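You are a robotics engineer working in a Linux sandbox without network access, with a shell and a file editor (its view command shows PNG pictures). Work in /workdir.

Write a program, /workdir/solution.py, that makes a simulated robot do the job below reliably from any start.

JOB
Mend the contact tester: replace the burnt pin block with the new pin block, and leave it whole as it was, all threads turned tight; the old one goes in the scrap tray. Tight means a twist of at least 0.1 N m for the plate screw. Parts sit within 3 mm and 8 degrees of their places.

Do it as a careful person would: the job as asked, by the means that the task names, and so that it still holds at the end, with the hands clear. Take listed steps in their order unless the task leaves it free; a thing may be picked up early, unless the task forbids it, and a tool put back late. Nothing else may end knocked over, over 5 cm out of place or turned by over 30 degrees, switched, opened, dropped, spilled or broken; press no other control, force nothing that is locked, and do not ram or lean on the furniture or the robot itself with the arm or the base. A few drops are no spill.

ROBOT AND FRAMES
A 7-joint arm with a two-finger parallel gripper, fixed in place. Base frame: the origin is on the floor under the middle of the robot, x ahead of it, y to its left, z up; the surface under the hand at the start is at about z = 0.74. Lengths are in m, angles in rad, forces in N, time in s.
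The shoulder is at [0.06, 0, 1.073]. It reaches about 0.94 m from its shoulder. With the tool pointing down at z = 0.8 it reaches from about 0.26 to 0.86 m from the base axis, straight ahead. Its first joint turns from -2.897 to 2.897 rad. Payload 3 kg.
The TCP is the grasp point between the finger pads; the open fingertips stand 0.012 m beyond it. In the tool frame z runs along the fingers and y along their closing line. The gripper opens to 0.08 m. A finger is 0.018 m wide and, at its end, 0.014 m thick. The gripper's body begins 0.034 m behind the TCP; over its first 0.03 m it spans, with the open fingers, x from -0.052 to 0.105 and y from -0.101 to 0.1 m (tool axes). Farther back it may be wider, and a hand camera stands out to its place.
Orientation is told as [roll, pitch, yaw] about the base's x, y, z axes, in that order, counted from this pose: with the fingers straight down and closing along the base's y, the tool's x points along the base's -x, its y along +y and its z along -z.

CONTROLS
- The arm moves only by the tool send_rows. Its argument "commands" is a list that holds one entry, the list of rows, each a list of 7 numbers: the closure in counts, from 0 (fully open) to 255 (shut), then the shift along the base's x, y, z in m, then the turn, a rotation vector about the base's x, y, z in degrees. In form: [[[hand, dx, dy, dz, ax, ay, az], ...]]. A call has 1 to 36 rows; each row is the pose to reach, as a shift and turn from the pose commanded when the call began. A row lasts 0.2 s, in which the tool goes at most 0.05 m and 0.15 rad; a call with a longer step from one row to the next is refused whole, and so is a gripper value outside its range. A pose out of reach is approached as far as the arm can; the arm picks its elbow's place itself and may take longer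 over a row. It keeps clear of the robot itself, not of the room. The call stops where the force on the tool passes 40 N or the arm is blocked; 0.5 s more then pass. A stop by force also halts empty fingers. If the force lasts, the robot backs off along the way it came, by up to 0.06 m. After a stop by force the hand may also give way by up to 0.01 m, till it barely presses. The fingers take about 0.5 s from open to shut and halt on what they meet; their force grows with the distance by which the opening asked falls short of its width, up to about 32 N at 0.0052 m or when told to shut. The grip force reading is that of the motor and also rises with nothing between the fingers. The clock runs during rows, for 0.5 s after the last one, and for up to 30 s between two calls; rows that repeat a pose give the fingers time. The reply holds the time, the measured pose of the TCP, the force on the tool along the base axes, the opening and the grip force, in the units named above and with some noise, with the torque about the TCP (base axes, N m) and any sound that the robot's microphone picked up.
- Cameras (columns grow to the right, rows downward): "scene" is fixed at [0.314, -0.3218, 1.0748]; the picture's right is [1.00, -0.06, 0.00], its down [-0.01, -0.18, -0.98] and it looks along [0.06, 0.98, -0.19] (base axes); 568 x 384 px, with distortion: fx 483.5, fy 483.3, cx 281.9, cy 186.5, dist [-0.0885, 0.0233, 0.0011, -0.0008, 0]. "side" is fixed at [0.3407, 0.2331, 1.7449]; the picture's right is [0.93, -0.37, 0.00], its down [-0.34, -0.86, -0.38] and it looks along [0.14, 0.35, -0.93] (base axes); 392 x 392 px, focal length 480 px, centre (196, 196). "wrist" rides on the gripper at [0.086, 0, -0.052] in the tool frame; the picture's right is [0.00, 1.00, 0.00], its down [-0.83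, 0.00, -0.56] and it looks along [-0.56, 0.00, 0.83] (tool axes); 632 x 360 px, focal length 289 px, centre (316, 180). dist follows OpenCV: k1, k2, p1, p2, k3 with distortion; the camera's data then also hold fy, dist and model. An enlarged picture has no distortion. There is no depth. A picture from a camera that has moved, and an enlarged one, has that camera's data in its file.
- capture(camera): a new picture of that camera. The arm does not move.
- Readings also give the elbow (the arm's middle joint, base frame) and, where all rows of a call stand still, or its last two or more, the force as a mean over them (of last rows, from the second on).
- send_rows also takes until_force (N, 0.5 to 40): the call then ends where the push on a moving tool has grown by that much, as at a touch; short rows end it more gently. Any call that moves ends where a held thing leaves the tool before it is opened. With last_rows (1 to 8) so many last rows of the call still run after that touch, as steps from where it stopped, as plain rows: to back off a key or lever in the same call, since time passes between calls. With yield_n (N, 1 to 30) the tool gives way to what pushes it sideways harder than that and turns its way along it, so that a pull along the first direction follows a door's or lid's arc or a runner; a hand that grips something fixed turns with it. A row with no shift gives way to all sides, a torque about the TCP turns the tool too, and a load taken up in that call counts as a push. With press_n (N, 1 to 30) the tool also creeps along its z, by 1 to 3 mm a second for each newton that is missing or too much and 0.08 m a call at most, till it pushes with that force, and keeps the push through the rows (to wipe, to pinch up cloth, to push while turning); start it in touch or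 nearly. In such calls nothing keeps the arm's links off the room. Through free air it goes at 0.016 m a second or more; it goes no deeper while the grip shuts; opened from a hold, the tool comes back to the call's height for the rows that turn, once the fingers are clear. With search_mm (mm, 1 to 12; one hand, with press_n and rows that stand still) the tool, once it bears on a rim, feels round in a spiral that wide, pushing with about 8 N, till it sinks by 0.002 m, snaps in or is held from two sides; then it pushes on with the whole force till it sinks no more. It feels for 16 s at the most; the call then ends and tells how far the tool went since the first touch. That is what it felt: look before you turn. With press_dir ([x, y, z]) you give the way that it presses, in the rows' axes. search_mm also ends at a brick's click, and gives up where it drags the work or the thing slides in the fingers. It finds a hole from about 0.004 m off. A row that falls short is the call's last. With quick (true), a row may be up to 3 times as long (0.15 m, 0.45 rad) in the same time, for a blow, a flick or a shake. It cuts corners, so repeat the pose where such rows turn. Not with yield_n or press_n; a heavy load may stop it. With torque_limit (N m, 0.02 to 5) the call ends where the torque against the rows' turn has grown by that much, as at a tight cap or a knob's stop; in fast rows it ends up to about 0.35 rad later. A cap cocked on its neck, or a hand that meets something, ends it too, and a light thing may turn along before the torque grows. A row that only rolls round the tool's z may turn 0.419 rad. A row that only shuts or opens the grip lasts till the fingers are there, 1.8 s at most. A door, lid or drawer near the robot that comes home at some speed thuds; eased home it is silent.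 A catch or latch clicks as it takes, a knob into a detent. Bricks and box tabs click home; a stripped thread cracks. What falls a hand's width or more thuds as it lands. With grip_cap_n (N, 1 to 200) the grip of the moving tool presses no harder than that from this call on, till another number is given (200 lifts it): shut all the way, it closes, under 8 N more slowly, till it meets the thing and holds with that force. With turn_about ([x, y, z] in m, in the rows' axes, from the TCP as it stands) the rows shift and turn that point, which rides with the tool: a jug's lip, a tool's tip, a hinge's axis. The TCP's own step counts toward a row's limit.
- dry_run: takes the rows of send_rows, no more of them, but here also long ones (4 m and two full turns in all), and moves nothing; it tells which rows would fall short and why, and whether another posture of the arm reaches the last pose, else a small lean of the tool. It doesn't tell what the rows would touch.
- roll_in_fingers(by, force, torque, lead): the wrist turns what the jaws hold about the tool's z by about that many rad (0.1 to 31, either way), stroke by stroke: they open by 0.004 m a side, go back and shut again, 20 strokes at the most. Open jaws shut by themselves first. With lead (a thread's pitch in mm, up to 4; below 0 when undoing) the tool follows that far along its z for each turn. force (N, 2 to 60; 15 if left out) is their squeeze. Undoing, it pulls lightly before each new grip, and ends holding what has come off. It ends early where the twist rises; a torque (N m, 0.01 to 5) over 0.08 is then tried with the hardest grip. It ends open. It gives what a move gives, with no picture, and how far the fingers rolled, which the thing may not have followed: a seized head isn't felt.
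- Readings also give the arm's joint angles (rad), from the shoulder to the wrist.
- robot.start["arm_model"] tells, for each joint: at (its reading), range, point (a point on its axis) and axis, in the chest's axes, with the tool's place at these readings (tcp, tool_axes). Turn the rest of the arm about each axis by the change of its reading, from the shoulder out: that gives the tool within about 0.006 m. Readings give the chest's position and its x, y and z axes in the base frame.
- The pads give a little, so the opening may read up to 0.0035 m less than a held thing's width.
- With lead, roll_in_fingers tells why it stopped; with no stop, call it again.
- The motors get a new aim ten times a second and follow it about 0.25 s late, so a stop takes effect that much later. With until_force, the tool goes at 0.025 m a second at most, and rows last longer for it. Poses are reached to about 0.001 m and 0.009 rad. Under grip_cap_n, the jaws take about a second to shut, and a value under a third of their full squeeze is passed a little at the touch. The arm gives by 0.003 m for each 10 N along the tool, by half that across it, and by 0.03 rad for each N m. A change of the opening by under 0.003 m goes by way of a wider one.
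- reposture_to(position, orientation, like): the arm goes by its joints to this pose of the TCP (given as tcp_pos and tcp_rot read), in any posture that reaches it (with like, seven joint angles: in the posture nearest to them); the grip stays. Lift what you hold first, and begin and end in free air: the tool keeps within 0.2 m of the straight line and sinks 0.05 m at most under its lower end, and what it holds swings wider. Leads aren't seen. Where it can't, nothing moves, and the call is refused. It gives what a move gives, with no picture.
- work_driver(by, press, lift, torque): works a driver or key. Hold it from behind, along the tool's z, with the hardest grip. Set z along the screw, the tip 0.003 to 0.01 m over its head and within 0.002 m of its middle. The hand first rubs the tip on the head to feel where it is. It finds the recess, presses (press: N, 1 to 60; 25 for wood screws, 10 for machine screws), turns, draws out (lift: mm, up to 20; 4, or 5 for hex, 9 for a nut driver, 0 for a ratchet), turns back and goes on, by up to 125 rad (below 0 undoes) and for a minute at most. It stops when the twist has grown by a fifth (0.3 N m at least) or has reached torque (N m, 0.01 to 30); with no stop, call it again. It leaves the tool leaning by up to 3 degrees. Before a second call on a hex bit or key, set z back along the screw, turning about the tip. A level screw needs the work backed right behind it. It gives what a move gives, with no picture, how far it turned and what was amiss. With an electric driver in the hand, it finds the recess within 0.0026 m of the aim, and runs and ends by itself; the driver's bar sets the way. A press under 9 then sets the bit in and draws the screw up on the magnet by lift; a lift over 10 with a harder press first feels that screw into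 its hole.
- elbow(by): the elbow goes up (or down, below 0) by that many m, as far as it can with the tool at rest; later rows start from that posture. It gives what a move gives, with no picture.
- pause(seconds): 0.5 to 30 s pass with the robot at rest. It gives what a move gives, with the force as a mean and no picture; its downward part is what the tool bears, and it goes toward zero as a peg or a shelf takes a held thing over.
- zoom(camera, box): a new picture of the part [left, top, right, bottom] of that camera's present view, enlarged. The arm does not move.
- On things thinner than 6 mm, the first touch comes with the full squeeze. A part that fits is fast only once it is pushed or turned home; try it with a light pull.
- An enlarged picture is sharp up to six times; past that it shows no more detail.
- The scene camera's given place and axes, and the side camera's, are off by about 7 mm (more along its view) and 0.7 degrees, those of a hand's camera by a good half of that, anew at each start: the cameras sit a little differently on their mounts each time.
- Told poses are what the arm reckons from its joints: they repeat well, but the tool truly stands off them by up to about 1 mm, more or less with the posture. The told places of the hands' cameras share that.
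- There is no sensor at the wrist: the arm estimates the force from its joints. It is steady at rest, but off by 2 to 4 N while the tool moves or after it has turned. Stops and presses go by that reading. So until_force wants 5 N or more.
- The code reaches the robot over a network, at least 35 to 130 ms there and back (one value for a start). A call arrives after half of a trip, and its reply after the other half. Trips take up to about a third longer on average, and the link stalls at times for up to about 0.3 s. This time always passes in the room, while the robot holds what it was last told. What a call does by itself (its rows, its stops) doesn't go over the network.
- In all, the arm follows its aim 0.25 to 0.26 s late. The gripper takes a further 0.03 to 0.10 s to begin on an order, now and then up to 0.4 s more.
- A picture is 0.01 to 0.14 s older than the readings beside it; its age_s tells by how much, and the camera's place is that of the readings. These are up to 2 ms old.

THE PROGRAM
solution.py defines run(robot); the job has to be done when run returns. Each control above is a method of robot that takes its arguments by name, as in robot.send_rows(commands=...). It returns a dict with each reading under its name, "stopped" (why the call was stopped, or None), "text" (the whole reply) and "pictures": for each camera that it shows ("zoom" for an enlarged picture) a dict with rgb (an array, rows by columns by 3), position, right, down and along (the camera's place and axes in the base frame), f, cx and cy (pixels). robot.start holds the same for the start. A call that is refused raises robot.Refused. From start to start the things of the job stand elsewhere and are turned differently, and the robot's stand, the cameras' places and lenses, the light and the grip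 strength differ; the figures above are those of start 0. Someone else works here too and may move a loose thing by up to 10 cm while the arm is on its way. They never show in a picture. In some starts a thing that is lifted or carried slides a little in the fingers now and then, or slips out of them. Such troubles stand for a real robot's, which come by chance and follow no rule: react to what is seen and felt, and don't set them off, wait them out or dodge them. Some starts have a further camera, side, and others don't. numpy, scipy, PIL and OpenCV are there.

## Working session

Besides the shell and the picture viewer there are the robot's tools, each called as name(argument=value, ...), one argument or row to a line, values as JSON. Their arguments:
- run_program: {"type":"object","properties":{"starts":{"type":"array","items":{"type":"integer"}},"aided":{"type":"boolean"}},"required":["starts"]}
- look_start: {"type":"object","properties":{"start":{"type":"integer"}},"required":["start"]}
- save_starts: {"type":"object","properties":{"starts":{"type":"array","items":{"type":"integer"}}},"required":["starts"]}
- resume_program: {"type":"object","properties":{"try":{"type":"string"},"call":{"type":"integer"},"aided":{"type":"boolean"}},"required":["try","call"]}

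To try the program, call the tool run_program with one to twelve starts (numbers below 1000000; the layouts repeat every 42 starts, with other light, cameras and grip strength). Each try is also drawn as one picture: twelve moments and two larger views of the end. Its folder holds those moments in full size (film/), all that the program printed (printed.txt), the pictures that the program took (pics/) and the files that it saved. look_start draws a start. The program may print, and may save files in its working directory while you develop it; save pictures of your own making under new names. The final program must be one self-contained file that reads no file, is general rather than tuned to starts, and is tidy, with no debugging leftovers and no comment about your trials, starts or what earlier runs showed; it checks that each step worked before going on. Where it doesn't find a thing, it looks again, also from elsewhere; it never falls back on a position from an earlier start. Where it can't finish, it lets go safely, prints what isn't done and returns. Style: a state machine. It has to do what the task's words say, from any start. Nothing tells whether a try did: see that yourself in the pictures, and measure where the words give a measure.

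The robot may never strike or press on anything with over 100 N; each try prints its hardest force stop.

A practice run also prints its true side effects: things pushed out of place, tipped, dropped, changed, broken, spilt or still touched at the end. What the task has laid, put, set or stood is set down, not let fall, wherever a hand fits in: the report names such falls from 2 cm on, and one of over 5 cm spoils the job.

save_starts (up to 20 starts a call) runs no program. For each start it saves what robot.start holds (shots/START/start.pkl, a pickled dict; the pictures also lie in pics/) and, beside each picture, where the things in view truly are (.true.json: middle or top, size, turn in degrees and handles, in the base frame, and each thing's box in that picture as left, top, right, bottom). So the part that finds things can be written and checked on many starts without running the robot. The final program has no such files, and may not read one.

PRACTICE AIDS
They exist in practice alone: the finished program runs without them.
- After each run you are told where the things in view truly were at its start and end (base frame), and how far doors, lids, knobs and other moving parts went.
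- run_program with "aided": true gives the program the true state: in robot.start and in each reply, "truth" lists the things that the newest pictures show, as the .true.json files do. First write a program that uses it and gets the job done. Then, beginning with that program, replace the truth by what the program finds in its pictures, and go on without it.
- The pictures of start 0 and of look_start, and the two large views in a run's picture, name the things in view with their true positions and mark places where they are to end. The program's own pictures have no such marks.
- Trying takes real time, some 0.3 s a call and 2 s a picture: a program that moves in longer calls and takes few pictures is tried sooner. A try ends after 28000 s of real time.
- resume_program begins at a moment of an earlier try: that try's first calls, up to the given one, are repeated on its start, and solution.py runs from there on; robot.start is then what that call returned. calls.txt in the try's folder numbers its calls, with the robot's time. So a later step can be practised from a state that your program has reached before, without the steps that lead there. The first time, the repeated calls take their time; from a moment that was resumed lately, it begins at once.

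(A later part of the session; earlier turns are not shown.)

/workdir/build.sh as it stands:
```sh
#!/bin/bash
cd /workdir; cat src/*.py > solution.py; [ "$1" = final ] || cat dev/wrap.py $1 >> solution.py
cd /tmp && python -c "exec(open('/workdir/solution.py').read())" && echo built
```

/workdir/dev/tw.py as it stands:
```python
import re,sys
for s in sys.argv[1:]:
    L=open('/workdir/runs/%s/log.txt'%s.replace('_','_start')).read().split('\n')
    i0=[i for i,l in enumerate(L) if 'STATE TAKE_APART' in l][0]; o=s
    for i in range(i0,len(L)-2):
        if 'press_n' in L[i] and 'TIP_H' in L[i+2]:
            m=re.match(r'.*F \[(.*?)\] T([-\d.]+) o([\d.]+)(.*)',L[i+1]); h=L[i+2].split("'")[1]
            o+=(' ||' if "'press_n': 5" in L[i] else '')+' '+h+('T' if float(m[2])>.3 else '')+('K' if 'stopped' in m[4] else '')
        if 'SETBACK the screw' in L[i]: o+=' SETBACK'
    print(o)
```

```bash
cd /workdir; cp -r src /tmp/src_046; python dev/tw.py $(for s in $(seq 100 111); do echo 046_$s; done); grep -h 'HOLD .* spacer' runs/046_*/log.txt | sed -E 's/.*origin \[//; s/\]//' | awk '{if ($1*$1+$3*$3>4) print "big", $0; n++} END {print n, "spacer holds"}'; for s in $(seq 100 111); do ./L 046_$s SCREW_HEAD | tail -2 | awk '{printf "%s ", $NF}'; done; echo; grep -h 'passed its limit' -B1 runs/046_*/log.txt | grep '>' | grep -vc press_n; ./build.sh final; tail -5 solution.py; wc -l solution.py; grep -n 'pickle\|open(\|_log\|truth\|^import\|^from' solution.py
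```

```text
046_100 || 6.92 5.62 2.71 0.11 -0.39 -3.09 -3.79 || 7.69 5.98 3.98 1.48 -0.62 -0.93 -1.92 -1.42K -2.01 -1.01
046_101 || 5.56 4.36 2.66 0.96 -1.94T -3.74 || 6.91 5.40 2.80 0.90 -2.89 -4.89T
046_102 || 7.14 5.55 3.15 1.15 -1.56T -3.16 || 8.40 7.20 5.01 3.31 0.50 -1.89T -2.20 -2.18
046_103 || 8.04 6.34 3.74 1.84 0.35 0.35 1.05 || 8.35 6.45 3.86 1.36T 0.36 0.47
046_104 || 6.22 4.82 2.62 0.22 -1.47 -0.88K -1.26 -2.34K || 5.72 3.92 1.63 -1.27 -2.08K -2.56
046_105 || 7.35 5.85 3.35 0.35T -0.14 -1.34T || 7.00 5.20 3.09 0.99T -0.90 -1.40 -3.70T
046_106 || 6.91 5.41 2.62 0.31 -0.19 -1.79K -2.48T || 8.24 3.94 1.24 -0.96T -0.96
046_107 || 6.93 5.23 2.93 0.82T 0.42 -0.98K || 6.15 4.55 2.15 0.05 -0.45K -1.13K
046_108 || 7.38 5.78 3.38 1.38 -1.02T -3.42 || 8.73 6.43 4.04 -0.07 -2.87 -4.17
046_109 || 6.74 4.64 2.14 -0.26 -1.16 -1.56 -2.46K -2.96K || 5.32 3.71 1.31 -1.78 -0.88K -1.98K
046_110 || 6.66 4.16 1.86 -0.04 -1.34 -0.54 -2.24T || 6.14 3.24 0.74 -1.26 -2.86 -3.16
046_111 || 5.33 3.93 1.43 -1.17 -2.97 -4.77 || 7.68 6.18 4.08 2.18 -0.52 -2.22 -5.72 -4.62K
big  2.  -0.1 -2.1
49 spacer holds
-0.1] -0.3] 0.1] 0.1] 0.2] 0.4] -0.2] -0.1] -0.3] -0.1] 0.4] 0.3] 0.4] 0.1] 0.2] ] 0.1] 0.2] 0.2] -0.2] -0.1] -0.2] -0.2] -0.2] 
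2
built
        return self.stage


def run(robot):
    Job(robot).run()
2179 solution.py
10:from collections import namedtuple
11:from contextlib import suppress
12:from enum import Enum
13:from functools import cached_property, lru_cache
14:from itertools import islice, product
16:import cv2
17:import numpy as np
18:from scipy.spatial.transform import Rotation
```

run_program(
  starts=[112,113,114,115,116,117,118,119,120,121,40,41],
)

```text
start 112: the program ran to its end; ended at 831 s after 379 calls; force stops 0; side effects: none; picture: runs/047_start112/film.png
truly, at the start (base frame, m): new pin block middle [0.525, 0.005, 0.758], turned 178.0 degrees; keeper plate middle [0.722, -0.005, 0.8], turned -90.0 degrees; brass spacer middle [0.722, 0.067, 0.811], turned -90.0 degrees; brass spacer middle [0.722, -0.077, 0.811], turned -90.0 degrees; nest plate middle [0.722, -0.005, 0.831], turned -90.0 degrees; burnt pin block middle [0.722, -0.029, 0.798], turned -90.0 degrees; scrap tray top [0.615, 0.012, 0.744], turned 103.0 degrees
truly, at the end (base frame, m): new pin block middle [0.722, -0.028, 0.798], turned -90.0 degrees; keeper plate middle [0.722, -0.004, 0.8], turned -90.0 degrees; brass spacer middle [0.722, 0.067, 0.811], turned -67.0 degrees; brass spacer middle [0.723, -0.077, 0.811], turned -90.0 degrees; nest plate middle [0.723, -0.005, 0.83], turned -90.0 degrees; plate screw middle [0.722, 0.067, 0.822], turned -105.0 degrees; plate screw middle [0.722, -0.077, 0.822], turned -152.0 degrees; burnt pin block middle [0.616, 0.012, 0.762], turned -167.0 degrees; scrap tray top [0.615, 0.012, 0.744], turned 103.0 degrees; scrap tray middle [0.615, 0.012, 0.752], turned 103.0 degrees; electric cross screwdriver middle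 [0.79, -0.21, 0.899], turned -98.0 degrees; way bar (green end pushed in: it drives in; red: o middle [0.786, -0.208, 0.848], slid to 0.005 (shut -0.005, open 0.005); electric cross screwdriver shaft middle [0.792, -0.208, 0.795], turned to 6767.9 degrees (shut 0.0, open 360.0); cross screwdriver middle [0.792, -0.294, 0.841], turned -90.0 degrees; screw stand middle [0.752, 0.19, 0.749], turned -90.0 degrees
truly, parts that move: way bar (green end pushed in: it drives in; red: o slides from -5 (shut) to 5 (open) mm: 5 at the start, -5 to 5 on the way, 5 at the end; electric cross screwdriver shaft turns from 0 (shut) to 360 (open) degrees: 0 at the start, 0 to 13828 on the way, 6767.9 at the end
Trying to fit the new pin block, the keeper plate, the spacers and the nest plate: the second spacer is no longer in the fingers.
The contact tester is mended.

start 113: the program ran to its end; ended at 737 s after 351 calls; force stops 4, the hardest at 40 N; side effects: none; picture: runs/047_start113/film.png
truly, at the start (base frame, m): new pin block middle [0.377, 0.559, 0.758], turned -128.0 degrees; keeper plate middle [0.514, 0.507, 0.8], turned -45.0 degrees; brass spacer middle [0.463, 0.558, 0.811], turned -45.0 degrees; nest plate middle [0.514, 0.507, 0.831], turned -45.0 degrees; plate screw middle [0.463, 0.558, 0.822], turned -45.0 degrees; plate screw middle [0.565, 0.456, 0.822], turned -45.0 degrees; burnt pin block middle [0.53, 0.491, 0.798], turned -45.0 degrees; scrap tray top [0.613, 0.323, 0.744], turned -49.0 degrees; electric cross screwdriver middle [0.706, 0.413, 0.899], turned -45.0 degrees; scrap tray middle [0.613, 0.323, 0.752], turned -49.0 degrees; way bar (green end pushed in: it drives in; red: o middle [0.703, 0.41, 0.848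], slid to 0.005 (shut -0.005, open 0.005); electric cross screwdriver shaft middle [0.706, 0.413, 0.795], turned to 0.0 degrees (shut 0.0, open 360.0); cross screwdriver middle [0.768, 0.353, 0.841], turned -45.0 degrees
truly, at the end (base frame, m): new pin block middle [0.531, 0.491, 0.798], turned 135.0 degrees; keeper plate middle [0.514, 0.508, 0.8], turned -45.0 degrees; brass spacer middle [0.463, 0.558, 0.811], turned -45.0 degrees; nest plate middle [0.514, 0.507, 0.83], turned -45.0 degrees; plate screw middle [0.463, 0.558, 0.822], turned -118.0 degrees; plate screw middle [0.565, 0.456, 0.822], turned 13.0 degrees; burnt pin block middle [0.614, 0.324, 0.762], turned -139.0 degrees; scrap tray top [0.613, 0.323, 0.744], turned -49.0 degrees; electric cross screwdriver middle [0.706, 0.41, 0.899], turned -52.0 degrees; way bar (green end pushed in: it drives in; red: o middle [0.702, 0.408, 0.848], slid to 0.005 (shut -0.005, open 0.005); scrap tray middle [0.613, 0.323, 0.752], turned -49.0 degrees; electric cross screwdriver shaft middle [0.707, 0.413, 0.795], turned to 3939.8 degrees (shut 0.0, open 360.0); cross screwdriver middle [0.768, 0.353, 0.841], turned -45.0 degrees; screw stand middle [0.397, 0.666, 0.749], turned -45.0 degrees
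truly, parts that move: way bar (green end pushed in: it drives in; red: o slides from -5 (shut) to 5 (open) mm: 5 at the start, -5 to 5 on the way, 5 at the end; electric cross screwdriver shaft turns from 0 (shut) to 360 (open) degrees: 0 at the start, 0 to 9970.2 on the way, 3939.8 at the end
The contact tester is mended.

start 114: the program ran to its end; ended at 781 s after 378 calls; force stops 1, the hardest at 40 N; side effects: none; picture: runs/047_start114/film.png
truly, at the start (base frame, m): new pin block middle [0.428, 0.545, 0.758], turned 130.0 degrees; keeper plate middle [0.585, 0.507, 0.8], turned -45.0 degrees; brass spacer middle [0.534, 0.558, 0.811], turned -45.0 degrees; nest plate middle [0.585, 0.507, 0.831], turned -45.0 degrees; plate screw middle [0.534, 0.558, 0.822], turned -45.0 degrees; plate screw middle [0.636, 0.456, 0.822], turned -45.0 degrees; burnt pin block middle [0.601, 0.49, 0.798], turned -45.0 degrees; scrap tray top [0.684, 0.323, 0.744], turned -49.0 degrees
truly, at the end (base frame, m): new pin block middle [0.601, 0.491, 0.798], turned 135.0 degrees; keeper plate middle [0.584, 0.508, 0.8], turned -45.0 degrees; brass spacer middle [0.534, 0.558, 0.811], turned -45.0 degrees; nest plate middle [0.585, 0.508, 0.83], turned -45.0 degrees; plate screw middle [0.534, 0.558, 0.822], turned 55.0 degrees; plate screw middle [0.636, 0.456, 0.822], turned -111.0 degrees; burnt pin block middle [0.684, 0.323, 0.762], turned -139.0 degrees; scrap tray top [0.684, 0.323, 0.744], turned -49.0 degrees; electric cross screwdriver middle [0.779, 0.412, 0.899], turned -38.0 degrees; way bar (green end pushed in: it drives in; red: o middle [0.775, 0.409, 0.848], slid to 0.005 (shut -0.005, open 0.005); scrap tray middle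 [0.684, 0.323, 0.752], turned -49.0 degrees; electric cross screwdriver shaft middle [0.778, 0.413, 0.795], turned to 3765.0 degrees (shut 0.0, open 360.0); cross screwdriver middle [0.838, 0.352, 0.841], turned -45.0 degrees; screw stand middle [0.468, 0.666, 0.749], turned -45.0 degrees
truly, parts that move: way bar (green end pushed in: it drives in; red: o slides from -5 (shut) to 5 (open) mm: 5 at the start, -5 to 5 on the way, 5 at the end; electric cross screwdriver shaft turns from 0 (shut) to 360 (open) degrees: 0 at the start, 0 to 9956.4 on the way, 3765 at the end
The contact tester is mended.

start 115: the program ran to its end; ended at 803 s after 383 calls; force stops 2, the hardest at 40 N; side effects: none; picture: runs/047_start115/film.png
truly, at the start (base frame, m): new pin block middle [0.252, 0.56, 0.758], turned 64.0 degrees; keeper plate middle [0.514, 0.436, 0.8], turned -45.0 degrees; brass spacer middle [0.463, 0.487, 0.811], turned -45.0 degrees; nest plate middle [0.514, 0.436, 0.831], turned -45.0 degrees; plate screw middle [0.463, 0.487, 0.822], turned -45.0 degrees; plate screw middle [0.565, 0.385, 0.822], turned -45.0 degrees; burnt pin block middle [0.531, 0.42, 0.798], turned -45.0 degrees; scrap tray top [0.613, 0.252, 0.744], turned -49.0 degrees; electric cross screwdriver middle [0.706, 0.342, 0.899], turned -45.0 degrees; way bar (green end pushed in: it drives in; red: o middle [0.703, 0.339, 0.848], slid to 0.005 (shut -0.005, open 0.005); scrap tray middle [0.613, 0.252, 0.752], turned -49.0 degrees; cross screwdriver middle [0.768, 0.282, 0.841], turned -45.0 degrees; electric cross screwdriver shaft middle [0.707, 0.342, 0.795], turned to 0.0 degrees (shut 0.0, open 360.0)
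truly, at the end (base frame, m): new pin block middle [0.531, 0.42, 0.798], turned 135.0 degrees; keeper plate middle [0.514, 0.437, 0.8], turned -45.0 degrees; brass spacer middle [0.463, 0.488, 0.811], turned -16.0 degrees; nest plate middle [0.515, 0.437, 0.83], turned -45.0 degrees; plate screw middle [0.463, 0.487, 0.822], turned -165.0 degrees; plate screw middle [0.565, 0.385, 0.822], turned -156.0 degrees; burnt pin block middle [0.613, 0.253, 0.762], turned -139.0 degrees; scrap tray top [0.613, 0.252, 0.744], turned -49.0 degrees; electric cross screwdriver middle [0.706, 0.34, 0.899], turned -51.0 degrees; way bar (green end pushed in: it drives in; red: o middle [0.703, 0.338, 0.848], slid to 0.005 (shut -0.005, open 0.005); scrap tray middle [0.613, 0.252, 0.752], turned -49.0 degrees; electric cross screwdriver shaft middle [0.707, 0.342, 0.795], turned to 2623.5 degrees (shut 0.0, open 360.0); cross screwdriver middle [0.768, 0.282, 0.841], turned -45.0 degrees; screw stand middle [0.397, 0.595, 0.749], turned -45.0 degrees
truly, parts that move: way bar (green end pushed in: it drives in; red: o slides from -5 (shut) to 5 (open) mm: 5 at the start, -5 to 5 on the way, 5 at the end; electric cross screwdriver shaft turns from 0 (shut) to 360 (open) degrees: 0 at the start, 0 to 8612.4 on the way, 2623.5 at the end
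Trying to take off the nest plate, the spacers and the keeper plate: the second spacer is no longer in the fingers.
The contact tester is mended.

start 116: the program ran to its end; ended at 939 s after 428 calls; force stops 0; side effects: none; picture: runs/047_start116/film.png
truly, at the start (base frame, m): new pin block middle [0.331, 0.64, 0.758], turned 16.0 degrees; keeper plate middle [0.585, 0.578, 0.8], turned -45.0 degrees; brass spacer middle [0.534, 0.629, 0.811], turned -45.0 degrees; nest plate middle [0.585, 0.578, 0.831], turned -45.0 degrees; burnt pin block middle [0.601, 0.561, 0.798], turned -45.0 degrees; scrap tray top [0.684, 0.394, 0.744], turned -49.0 degrees
truly, at the end (base frame, m): new pin block middle [0.601, 0.562, 0.798], turned 135.0 degrees; keeper plate middle [0.585, 0.578, 0.8], turned -45.0 degrees; brass spacer middle [0.534, 0.629, 0.811], turned -45.0 degrees; nest plate middle [0.585, 0.579, 0.83], turned -45.0 degrees; plate screw middle [0.534, 0.629, 0.822], turned 11.0 degrees; plate screw middle [0.635, 0.527, 0.822], turned 180.0 degrees; burnt pin block middle [0.684, 0.394, 0.762], turned -139.0 degrees; scrap tray top [0.684, 0.394, 0.744], turned -49.0 degrees; electric cross screwdriver middle [0.774, 0.484, 0.899], turned -47.0 degrees; way bar (green end pushed in: it drives in; red: o middle [0.772, 0.481, 0.848], slid to 0.005 (shut -0.005, open 0.005); scrap tray middle [0.684, 0.394, 0.752], turned -49.0 degrees; cross screwdriver middle [0.838, 0.423, 0.841], turned -45.0 degrees; screw stand middle [0.468, 0.737, 0.749], turned -45.0 degrees
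truly, parts that move: way bar (green end pushed in: it drives in; red: o slides from -5 (shut) to 5 (open) mm: 5 at the start, -5 to 5 on the way, 5 at the end; electric cross screwdriver shaft turns from 0 (shut) to 360 (open) degrees: 0 at the start, 0 to 9546.6 on the way, 2359.6 at the end
Trying to measure the tester closely: the pictures of the tester do not agree.
The contact tester is mended.

start 117: the program ran to its end; ended at 749 s after 350 calls; force stops 5, the hardest at 40 N; side effects: none; picture: runs/047_start117/film.png
truly, at the start (base frame, m): new pin block middle [0.369, 0.468, 0.758], turned 79.0 degrees; keeper plate middle [0.514, 0.507, 0.8], turned -45.0 degrees; brass spacer middle [0.463, 0.558, 0.811], turned -45.0 degrees; brass spacer middle [0.565, 0.456, 0.811], turned -45.0 degrees; nest plate middle [0.514, 0.507, 0.831], turned -45.0 degrees; plate screw middle [0.463, 0.558, 0.822], turned -45.0 degrees; plate screw middle [0.565, 0.456, 0.822], turned -45.0 degrees; burnt pin block middle [0.531, 0.49, 0.798], turned -45.0 degrees; scrap tray top [0.613, 0.323, 0.744], turned -49.0 degrees; scrap tray middle [0.613, 0.323, 0.752], turned -49.0 degrees; electric cross screwdriver middle [0.706, 0.413, 0.899], turned -45.0 degrees; way bar (green end pushed in: it drives in; red: o middle [0.703, 0.409, 0.848], slid to 0.005 (shut -0.005, open 0.005); electric cross screwdriver shaft middle [0.707, 0.413, 0.795], turned to 0.0 degrees (shut 0.0, open 360.0); cross screwdriver middle [0.768, 0.352, 0.841], turned -45.0 degrees; screw stand middle [0.397, 0.666, 0.749], turned -45.0 degrees
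truly, at the end (base frame, m): new pin block middle [0.53, 0.491, 0.798], turned 135.0 degrees; keeper plate middle [0.514, 0.508, 0.8], turned -45.0 degrees; brass spacer middle [0.463, 0.559, 0.811], turned -45.0 degrees; brass spacer middle [0.565, 0.457, 0.811], turned -45.0 degrees; nest plate middle [0.514, 0.507, 0.83], turned -45.0 degrees; plate screw middle [0.463, 0.558, 0.822], turned -168.0 degrees; plate screw middle [0.565, 0.456, 0.822], turned 81.0 degrees; burnt pin block middle [0.614, 0.324, 0.762], turned -140.0 degrees; scrap tray top [0.613, 0.323, 0.744], turned -49.0 degrees; electric cross screwdriver middle [0.706, 0.412, 0.899], turned -53.0 degrees; way bar (green end pushed in: it drives in; red: o middle [0.702, 0.41, 0.848], slid to 0.005 (shut -0.005, open 0.005); scrap tray middle [0.613, 0.323, 0.752], turned -49.0 degrees; electric cross screwdriver shaft middle [0.706, 0.413, 0.795], turned to 4425.6 degrees (shut 0.0, open 360.0); leaflet middle [0.593, 0.683, 0.873], turned -46.0 degrees; cross screwdriver middle [0.768, 0.352, 0.841], turned -45.0 degrees; screw stand middle [0.397, 0.666, 0.749], turned -45.0 degrees
truly, parts that move: way bar (green end pushed in: it drives in; red: o slides from -5 (shut) to 5 (open) mm: 5 at the start, -5 to 5 on the way, 5 at the end; electric cross screwdriver shaft turns from 0 (shut) to 360 (open) degrees: 0 at the start, 0 to 9647.6 on the way, 4425.6 at the end
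The contact tester is mended.

start 118: the program ran to its end; ended at 731 s after 344 calls; force stops 1, the hardest at 40 N; side effects: none; picture: runs/047_start118/film.png
truly, at the start (base frame, m): new pin block middle [0.525, 0.616, 0.758], turned 144.0 degrees; keeper plate middle [0.443, 0.578, 0.8], turned -45.0 degrees; brass spacer middle [0.392, 0.629, 0.811], turned -45.0 degrees; nest plate middle [0.443, 0.578, 0.831], turned -45.0 degrees; plate screw middle [0.392, 0.629, 0.822], turned -45.0 degrees; plate screw middle [0.494, 0.527, 0.822], turned -45.0 degrees; burnt pin block middle [0.46, 0.561, 0.798], turned -45.0 degrees; scrap tray top [0.419, 0.448, 0.744], turned 111.0 degrees; electric cross screwdriver middle [0.635, 0.483, 0.899], turned -45.0 degrees; way bar (green end pushed in: it drives in; red: o middle [0.632, 0.48, 0.848], slid to 0.005 (shut -0.005, open 0.005); scrap tray middle [0.419, 0.448, 0.752], turned 111.0 degrees; cross screwdriver middle [0.697, 0.423, 0.841], turned -45.0 degrees; electric cross screwdriver shaft middle [0.636, 0.484, 0.795], turned to 0.0 degrees (shut 0.0, open 360.0)
truly, at the end (base frame, m): new pin block middle [0.46, 0.561, 0.798], turned 135.0 degrees; keeper plate middle [0.443, 0.578, 0.8], turned -45.0 degrees; brass spacer middle [0.392, 0.629, 0.811], turned -60.0 degrees; nest plate middle [0.443, 0.578, 0.83], turned -45.0 degrees; plate screw middle [0.392, 0.629, 0.822], turned -54.0 degrees; plate screw middle [0.494, 0.527, 0.822], turned -29.0 degrees; burnt pin block middle [0.419, 0.448, 0.762], turned -130.0 degrees; scrap tray top [0.419, 0.448, 0.744], turned 111.0 degrees; electric cross screwdriver middle [0.635, 0.482, 0.899], turned -45.0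 degrees; scrap tray middle [0.419, 0.448, 0.752], turned 111.0 degrees; way bar (green end pushed in: it drives in; red: o middle [0.632, 0.48, 0.848], slid to 0.005 (shut -0.005, open 0.005); electric cross screwdriver shaft middle [0.636, 0.484, 0.795], turned to 2077.2 degrees (shut 0.0, open 360.0); cross screwdriver middle [0.697, 0.423, 0.841], turned -45.0 degrees; screw stand middle [0.326, 0.737, 0.749], turned -45.0 degrees
truly, parts that move: way bar (green end pushed in: it drives in; red: o slides from -5 (shut) to 5 (open) mm: 5 at the start, -5 to 5 on the way, 5 at the end; electric cross screwdriver shaft turns from 0 (shut) to 360 (open) degrees: 0 at the start, 0 to 8245.6 on the way, 2077.2 at the end
The contact tester is mended.

start 119: the program ran to its end; ended at 738 s after 353 calls; force stops 2, the hardest at 40 N; side effects: none; picture: runs/047_start119/film.png
truly, at the start (base frame, m): new pin block middle [0.134, 0.5, 0.758], turned 177.0 degrees; keeper plate middle [0.443, 0.507, 0.8], turned -45.0 degrees; brass spacer middle [0.392, 0.558, 0.811], turned -45.0 degrees; nest plate middle [0.443, 0.507, 0.831], turned -45.0 degrees; plate screw middle [0.392, 0.558, 0.822], turned -45.0 degrees; burnt pin block middle [0.46, 0.491, 0.798], turned -45.0 degrees; scrap tray top [0.542, 0.323, 0.744], turned -49.0 degrees
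truly, at the end (base frame, m): new pin block middle [0.46, 0.491, 0.798], turned 135.0 degrees; keeper plate middle [0.443, 0.507, 0.8], turned -45.0 degrees; brass spacer middle [0.392, 0.558, 0.811], turned -44.0 degrees; nest plate middle [0.443, 0.507, 0.83], turned -45.0 degrees; plate screw middle [0.392, 0.558, 0.822], turned 148.0 degrees; plate screw middle [0.494, 0.456, 0.822], turned 18.0 degrees; burnt pin block middle [0.543, 0.324, 0.762], turned -139.0 degrees; scrap tray top [0.542, 0.323, 0.744], turned -49.0 degrees; electric cross screwdriver middle [0.638, 0.411, 0.899], turned -45.0 degrees; way bar (green end pushed in: it drives in; red: o middle [0.633, 0.408, 0.848], slid to 0.005 (shut -0.005, open 0.005); scrap tray middle [0.542, 0.323, 0.752], turned -49.0 degrees; electric cross screwdriver shaft middle [0.636, 0.413, 0.795], turned to 4565.3 degrees (shut 0.0, open 360.0); cross screwdriver middle [0.697, 0.353, 0.841], turned -45.0 degrees; screw stand middle [0.326, 0.666, 0.749], turned -45.0 degrees
truly, parts that move: way bar (green end pushed in: it drives in; red: o slides from -5 (shut) to 5 (open) mm: 5 at the start, -5 to 5 on the way, 5 at the end; electric cross screwdriver shaft turns from 0 (shut) to 360 (open) degrees: 0 at the start, 0 to 10228.4 on the way, 4565.3 at the end
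The contact tester is mended.

start 120: the program ran to its end; ended at 796 s after 370 calls; force stops 2, the hardest at 40 N; side effects: none; picture: runs/047_start120/film.png
truly, at the start (base frame, m): new pin block middle [0.409, 0.505, 0.758], turned -108.0 degrees; keeper plate middle [0.514, 0.507, 0.8], turned -45.0 degrees; brass spacer middle [0.463, 0.558, 0.811], turned -45.0 degrees; nest plate middle [0.514, 0.507, 0.831], turned -45.0 degrees; plate screw middle [0.463, 0.558, 0.822], turned -45.0 degrees; burnt pin block middle [0.53, 0.491, 0.798], turned -45.0 degrees; scrap tray top [0.613, 0.323, 0.744], turned -49.0 degrees
truly, at the end (base frame, m): new pin block middle [0.531, 0.491, 0.798], turned -45.0 degrees; keeper plate middle [0.513, 0.507, 0.8], turned -45.0 degrees; brass spacer middle [0.463, 0.558, 0.811], turned -45.0 degrees; nest plate middle [0.514, 0.507, 0.83], turned -45.0 degrees; plate screw middle [0.463, 0.558, 0.822], turned -177.0 degrees; plate screw middle [0.565, 0.456, 0.822], turned -77.0 degrees; burnt pin block middle [0.614, 0.323, 0.762], turned -139.0 degrees; scrap tray top [0.613, 0.323, 0.744], turned -49.0 degrees; electric cross screwdriver middle [0.707, 0.41, 0.899], turned -53.0 degrees; way bar (green end pushed in: it drives in; red: o middle [0.703, 0.409, 0.848], slid to 0.005 (shut -0.005, open 0.005); scrap tray middle [0.613, 0.323, 0.752], turned -49.0 degrees; electric cross screwdriver shaft middle [0.707, 0.413, 0.795], turned to 4329.2 degrees (shut 0.0, open 360.0); cross screwdriver middle [0.768, 0.353, 0.841], turned -45.0 degrees; screw stand middle [0.397, 0.666, 0.749], turned -45.0 degrees
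truly, parts that move: way bar (green end pushed in: it drives in; red: o slides from -5 (shut) to 5 (open) mm: 5 at the start, -5 to 5 on the way, 5 at the end; electric cross screwdriver shaft turns from 0 (shut) to 360 (open) degrees: 0 at the start, 0 to 9443.5 on the way, 4329.2 at the end
The contact tester is mended.

start 121: the program ran to its end; ended at 820 s after 376 calls; force stops 1, the hardest at 40 N; side effects: none; picture: runs/047_start121/film.png
truly, at the start (base frame, m): new pin block middle [0.346, 0.375, 0.758], turned -100.0 degrees; keeper plate middle [0.514, 0.436, 0.8], turned -45.0 degrees; brass spacer middle [0.463, 0.487, 0.811], turned -45.0 degrees; nest plate middle [0.514, 0.436, 0.831], turned -45.0 degrees; burnt pin block middle [0.531, 0.42, 0.798], turned -45.0 degrees; scrap tray top [0.613, 0.252, 0.744], turned -49.0 degrees; scrap tray middle [0.613, 0.252, 0.752], turned -49.0 degrees; cross screwdriver middle [0.768, 0.282, 0.841], turned -45.0 degrees; electric cross screwdriver middle [0.706, 0.342, 0.899], turned -45.0 degrees
truly, at the end (base frame, m): new pin block middle [0.531, 0.42, 0.798], turned -45.0 degrees; keeper plate middle [0.514, 0.436, 0.8], turned -45.0 degrees; brass spacer middle [0.463, 0.487, 0.811], turned -45.0 degrees; nest plate middle [0.515, 0.436, 0.83], turned -45.0 degrees; plate screw middle [0.463, 0.487, 0.822], turned -84.0 degrees; plate screw middle [0.565, 0.385, 0.822], turned 108.0 degrees; burnt pin block middle [0.614, 0.253, 0.762], turned -139.0 degrees; scrap tray top [0.613, 0.252, 0.744], turned -49.0 degrees; electric cross screwdriver middle [0.704, 0.343, 0.899], turned -52.0 degrees; way bar (green end pushed in: it drives in; red: o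 middle [0.701, 0.34, 0.848], slid to 0.005 (shut -0.005, open 0.005); scrap tray middle [0.613, 0.252, 0.752], turned -49.0 degrees; leaflet middle [0.586, 0.611, 0.873], turned -48.0 degrees; cross screwdriver middle [0.768, 0.282, 0.841], turned -45.0 degrees; screw stand middle [0.397, 0.595, 0.749], turned -45.0 degrees
truly, parts that move: way bar (green end pushed in: it drives in; red: o slides from -5 (shut) to 5 (open) mm: 5 at the start, -5 to 5 on the way, 5 at the end; electric cross screwdriver shaft turns from 0 (shut) to 360 (open) degrees: 0 at the start, 0 to 9283.2 on the way, 2443.4 at the end
Trying to fit the new pin block, the keeper plate, the spacers and the nest plate: the fingers met something on their way to the keeper plate.
The contact tester is mended.

start 40: the program ran to its end; ended at 768 s after 364 calls; force stops 3, the hardest at 40 N; side effects: none; picture: runs/047_start40/film.png
truly, at the start (base frame, m): new pin block middle [0.403, 0.469, 0.758], turned -55.0 degrees; keeper plate middle [0.408, 0.613, 0.8], turned -45.0 degrees; brass spacer middle [0.357, 0.664, 0.811], turned -45.0 degrees; brass spacer middle [0.459, 0.562, 0.811], turned -45.0 degrees; nest plate middle [0.408, 0.613, 0.831], turned -45.0 degrees; burnt pin block middle [0.424, 0.597, 0.798], turned -45.0 degrees; scrap tray top [0.507, 0.429, 0.744], turned -49.0 degrees
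truly, at the end (base frame, m): new pin block middle [0.425, 0.597, 0.798], turned -45.0 degrees; keeper plate middle [0.408, 0.613, 0.8], turned -45.0 degrees; brass spacer middle [0.357, 0.665, 0.811], turned -46.0 degrees; brass spacer middle [0.459, 0.563, 0.811], turned -45.0 degrees; nest plate middle [0.408, 0.614, 0.83], turned -45.0 degrees; plate screw middle [0.357, 0.664, 0.822], turned -178.0 degrees; plate screw middle [0.459, 0.562, 0.822], turned 45.0 degrees; burnt pin block middle [0.507, 0.43, 0.762], turned -109.0 degrees; scrap tray top [0.507, 0.429, 0.744], turned -49.0 degrees; electric cross screwdriver middle [0.598, 0.518, 0.899], turned -46.0 degrees; way bar (green end pushed in: it drives in; red: o middle [0.596, 0.515, 0.848], slid to 0.005 (shut -0.005, open 0.005); scrap tray middle [0.507, 0.429, 0.752], turned -49.0 degrees; electric cross screwdriver shaft middle [0.6, 0.519, 0.795], turned to 4771.1 degrees (shut 0.0, open 360.0); cross screwdriver middle [0.662, 0.459, 0.841], turned -45.0 degrees; screw stand middle [0.291, 0.772, 0.749], turned -45.0 degrees
truly, parts that move: way bar (green end pushed in: it drives in; red: o slides from -5 (shut) to 5 (open) mm: 5 at the start, -5 to 5 on the way, 5 at the end; electric cross screwdriver shaft turns from 0 (shut) to 360 (open) degrees: 0 at the start, 0 to 9967.3 on the way, 4771.1 at the end
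The contact tester is mended.

start 41: the program ran to its end; ended at 739 s after 347 calls; force stops 4, the hardest at 40 N; side effects: none; picture: runs/047_start41/film.png
truly, at the start (base frame, m): new pin block middle [0.538, 0.549, 0.758], turned 18.0 degrees; keeper plate middle [0.514, 0.436, 0.8], turned -45.0 degrees; brass spacer middle [0.463, 0.487, 0.811], turned -45.0 degrees; nest plate middle [0.514, 0.436, 0.831], turned -45.0 degrees; plate screw middle [0.463, 0.487, 0.822], turned -45.0 degrees; plate screw middle [0.565, 0.385, 0.822], turned -45.0 degrees; burnt pin block middle [0.531, 0.42, 0.798], turned -45.0 degrees; scrap tray top [0.613, 0.252, 0.744], turned -49.0 degrees; electric cross screwdriver middle [0.706, 0.342, 0.899], turned -45.0 degrees; way bar (green end pushed in: it drives in; red: o middle [0.703, 0.339, 0.848], slid to 0.005 (shut -0.005, open 0.005); scrap tray middle [0.613, 0.252, 0.752], turned -49.0 degrees; cross screwdriver middle [0.768, 0.282, 0.841], turned -45.0 degrees; electric cross screwdriver shaft middle [0.707, 0.342, 0.795], turned to 0.0 degrees (shut 0.0, open 360.0)
truly, at the end (base frame, m): new pin block middle [0.531, 0.419, 0.798], turned 135.0 degrees; keeper plate middle [0.514, 0.436, 0.8], turned -45.0 degrees; brass spacer middle [0.464, 0.487, 0.811], turned -51.0 degrees; nest plate middle [0.514, 0.436, 0.83], turned -45.0 degrees; plate screw middle [0.463, 0.487, 0.822], turned -103.0 degrees; plate screw middle [0.565, 0.385, 0.822], turned 155.0 degrees; burnt pin block middle [0.614, 0.253, 0.762], turned -140.0 degrees; scrap tray top [0.613, 0.252, 0.744], turned -49.0 degrees; electric cross screwdriver middle [0.709, 0.343, 0.899], turned -52.0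 degrees; way bar (green end pushed in: it drives in; red: o middle [0.704, 0.34, 0.849], slid to 0.005 (shut -0.005, open 0.005); scrap tray middle [0.613, 0.252, 0.752], turned -49.0 degrees; electric cross screwdriver shaft middle [0.707, 0.343, 0.795], turned to 5319.6 degrees (shut 0.0, open 360.0); cross screwdriver middle [0.768, 0.282, 0.841], turned -45.0 degrees; screw stand middle [0.397, 0.595, 0.749], turned -45.0 degrees
truly, parts that move: way bar (green end pushed in: it drives in; red: o slides from -5 (shut) to 5 (open) mm: 5 at the start, -5 to 5 on the way, 5 at the end; electric cross screwdriver shaft turns from 0 (shut) to 360 (open) degrees: 0 at the start, 0 to 10443 on the way, 5319.6 at the end
The contact tester is mended.
```

```bash
cd /workdir && ls -la solution.py && wc -l solution.py && ls runs | grep '^047' && ls runs/047_start40 && for d in runs/047_start*; do echo "== $d"; cat $d/printed.txt | head -20; done
```

```text
-rw-r--r-- 1 agent agent 107080 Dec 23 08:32 solution.py
2179 solution.py
047_start112
047_start113
047_start114
047_start115
047_start116
047_start117
047_start118
047_start119
047_start120
047_start121
047_start40
047_start41
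calls.txt
film
film.png
pics
printed.txt
solution.py
== runs/047_start112
Trying to fit the new pin block, the keeper plate, the spacers and the nest plate: the second spacer is no longer in the fingers.
The contact tester is mended.
== runs/047_start113
The contact tester is mended.
== runs/047_start114
The contact tester is mended.
== runs/047_start115
Trying to take off the nest plate, the spacers and the keeper plate: the second spacer is no longer in the fingers.
The contact tester is mended.
== runs/047_start116
Trying to measure the tester closely: the pictures of the tester do not agree.
The contact tester is mended.
== runs/047_start117
The contact tester is mended.
== runs/047_start118
The contact tester is mended.
== runs/047_start119
The contact tester is mended.
== runs/047_start120
The contact tester is mended.
== runs/047_start121
Trying to fit the new pin block, the keeper plate, the spacers and the nest plate: the fingers met something on their way to the keeper plate.
The contact tester is mended.
== runs/047_start40
The contact tester is mended.
== runs/047_start41
The contact tester is mended.
```

```bash
cd /workdir && head -30 runs/047_start40/calls.txt | cut -c1-260; echo ...; for d in runs/047_start*; do echo "== $d"; grep -n -i -E 'force|stopp' $d/calls.txt | cut -c1-220 | head -12; done
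```

```text
1 0.4 s capture
2 3.4 s send_rows
3 4.4 s send_rows
4 4.4 s capture
5 6.8 s send_rows
6 6.9 s capture
7 8.6 s send_rows
8 8.6 s capture
9 16.5 s send_rows
10 17.8 s send_rows
11 17.9 s zoom
12 21.0 s send_rows
13 21.1 s zoom
14 23.3 s send_rows
15 23.4 s zoom
16 27.8 s send_rows
17 27.8 s zoom
18 30.5 s send_rows
19 30.6 s zoom
20 37.6 s send_rows
21 37.6 s zoom
22 40.6 s send_rows
23 40.6 s capture
24 41.2 s capture
25 46.5 s zoom
26 49.3 s send_rows
27 50.7 s send_rows
28 50.8 s zoom
29 54.2 s send_rows
30 54.3 s zoom
...
== runs/047_start112
== runs/047_start113
== runs/047_start114
== runs/047_start115
== runs/047_start116
== runs/047_start117
== runs/047_start118
== runs/047_start119
== runs/047_start120
== runs/047_start121
== runs/047_start40
== runs/047_start41
```

```bash
cd /workdir && cmp solution.py runs/047_start40/solution.py && echo same; grep -n -E 'open\(|pickle|truth|imwrite|\.save\(|os\.|np\.load|start [0-9]+|trial' solution.py | head; for d in runs/047_start*; do echo "$d: work_driver calls $(grep -c work_driver $d/calls.txt), last: $(tail -1 $d/calls.txt)"; done
```

```text
same
runs/047_start112: work_driver calls 0, last: 379 830.5 s capture
runs/047_start113: work_driver calls 0, last: 351 737.2 s capture
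runs/047_start114: work_driver calls 0, last: 378 780.8 s capture
runs/047_start115: work_driver calls 0, last: 383 802.6 s capture
runs/047_start116: work_driver calls 0, last: 428 938.6 s capture
runs/047_start117: work_driver calls 0, last: 350 748.9 s capture
runs/047_start118: work_driver calls 0, last: 344 730.6 s capture
runs/047_start119: work_driver calls 0, last: 353 737.9 s capture
runs/047_start120: work_driver calls 0, last: 370 795.7 s capture
runs/047_start121: work_driver calls 0, last: 376 820.4 s capture
runs/047_start40: work_driver calls 0, last: 364 767.6 s capture
runs/047_start41: work_driver calls 0, last: 347 739.0 s capture
```

View /workdir/runs/047_start40/film.png

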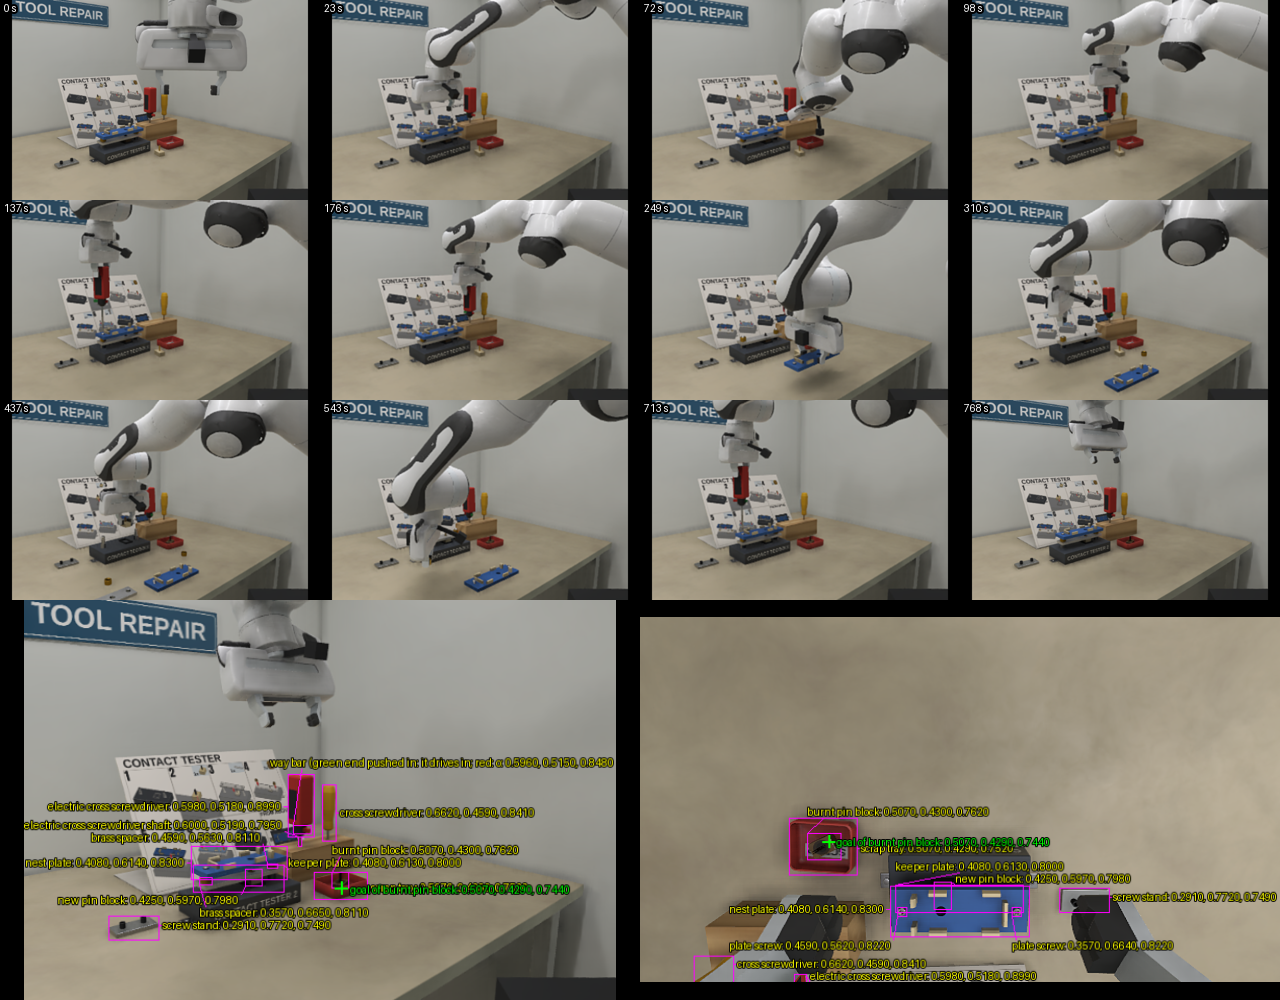

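View /workdir/runs/047_start112/film.png

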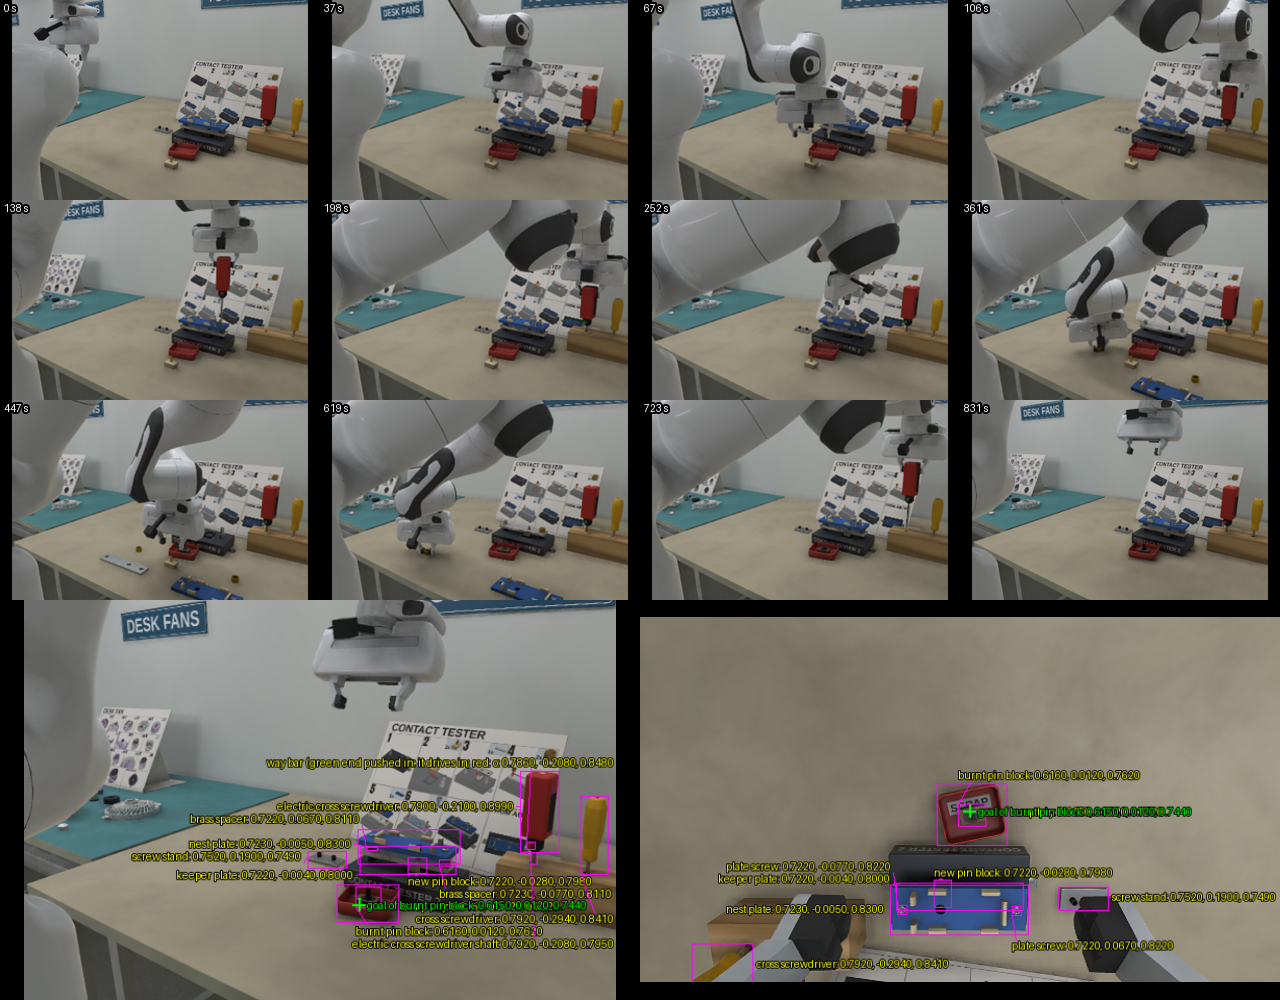

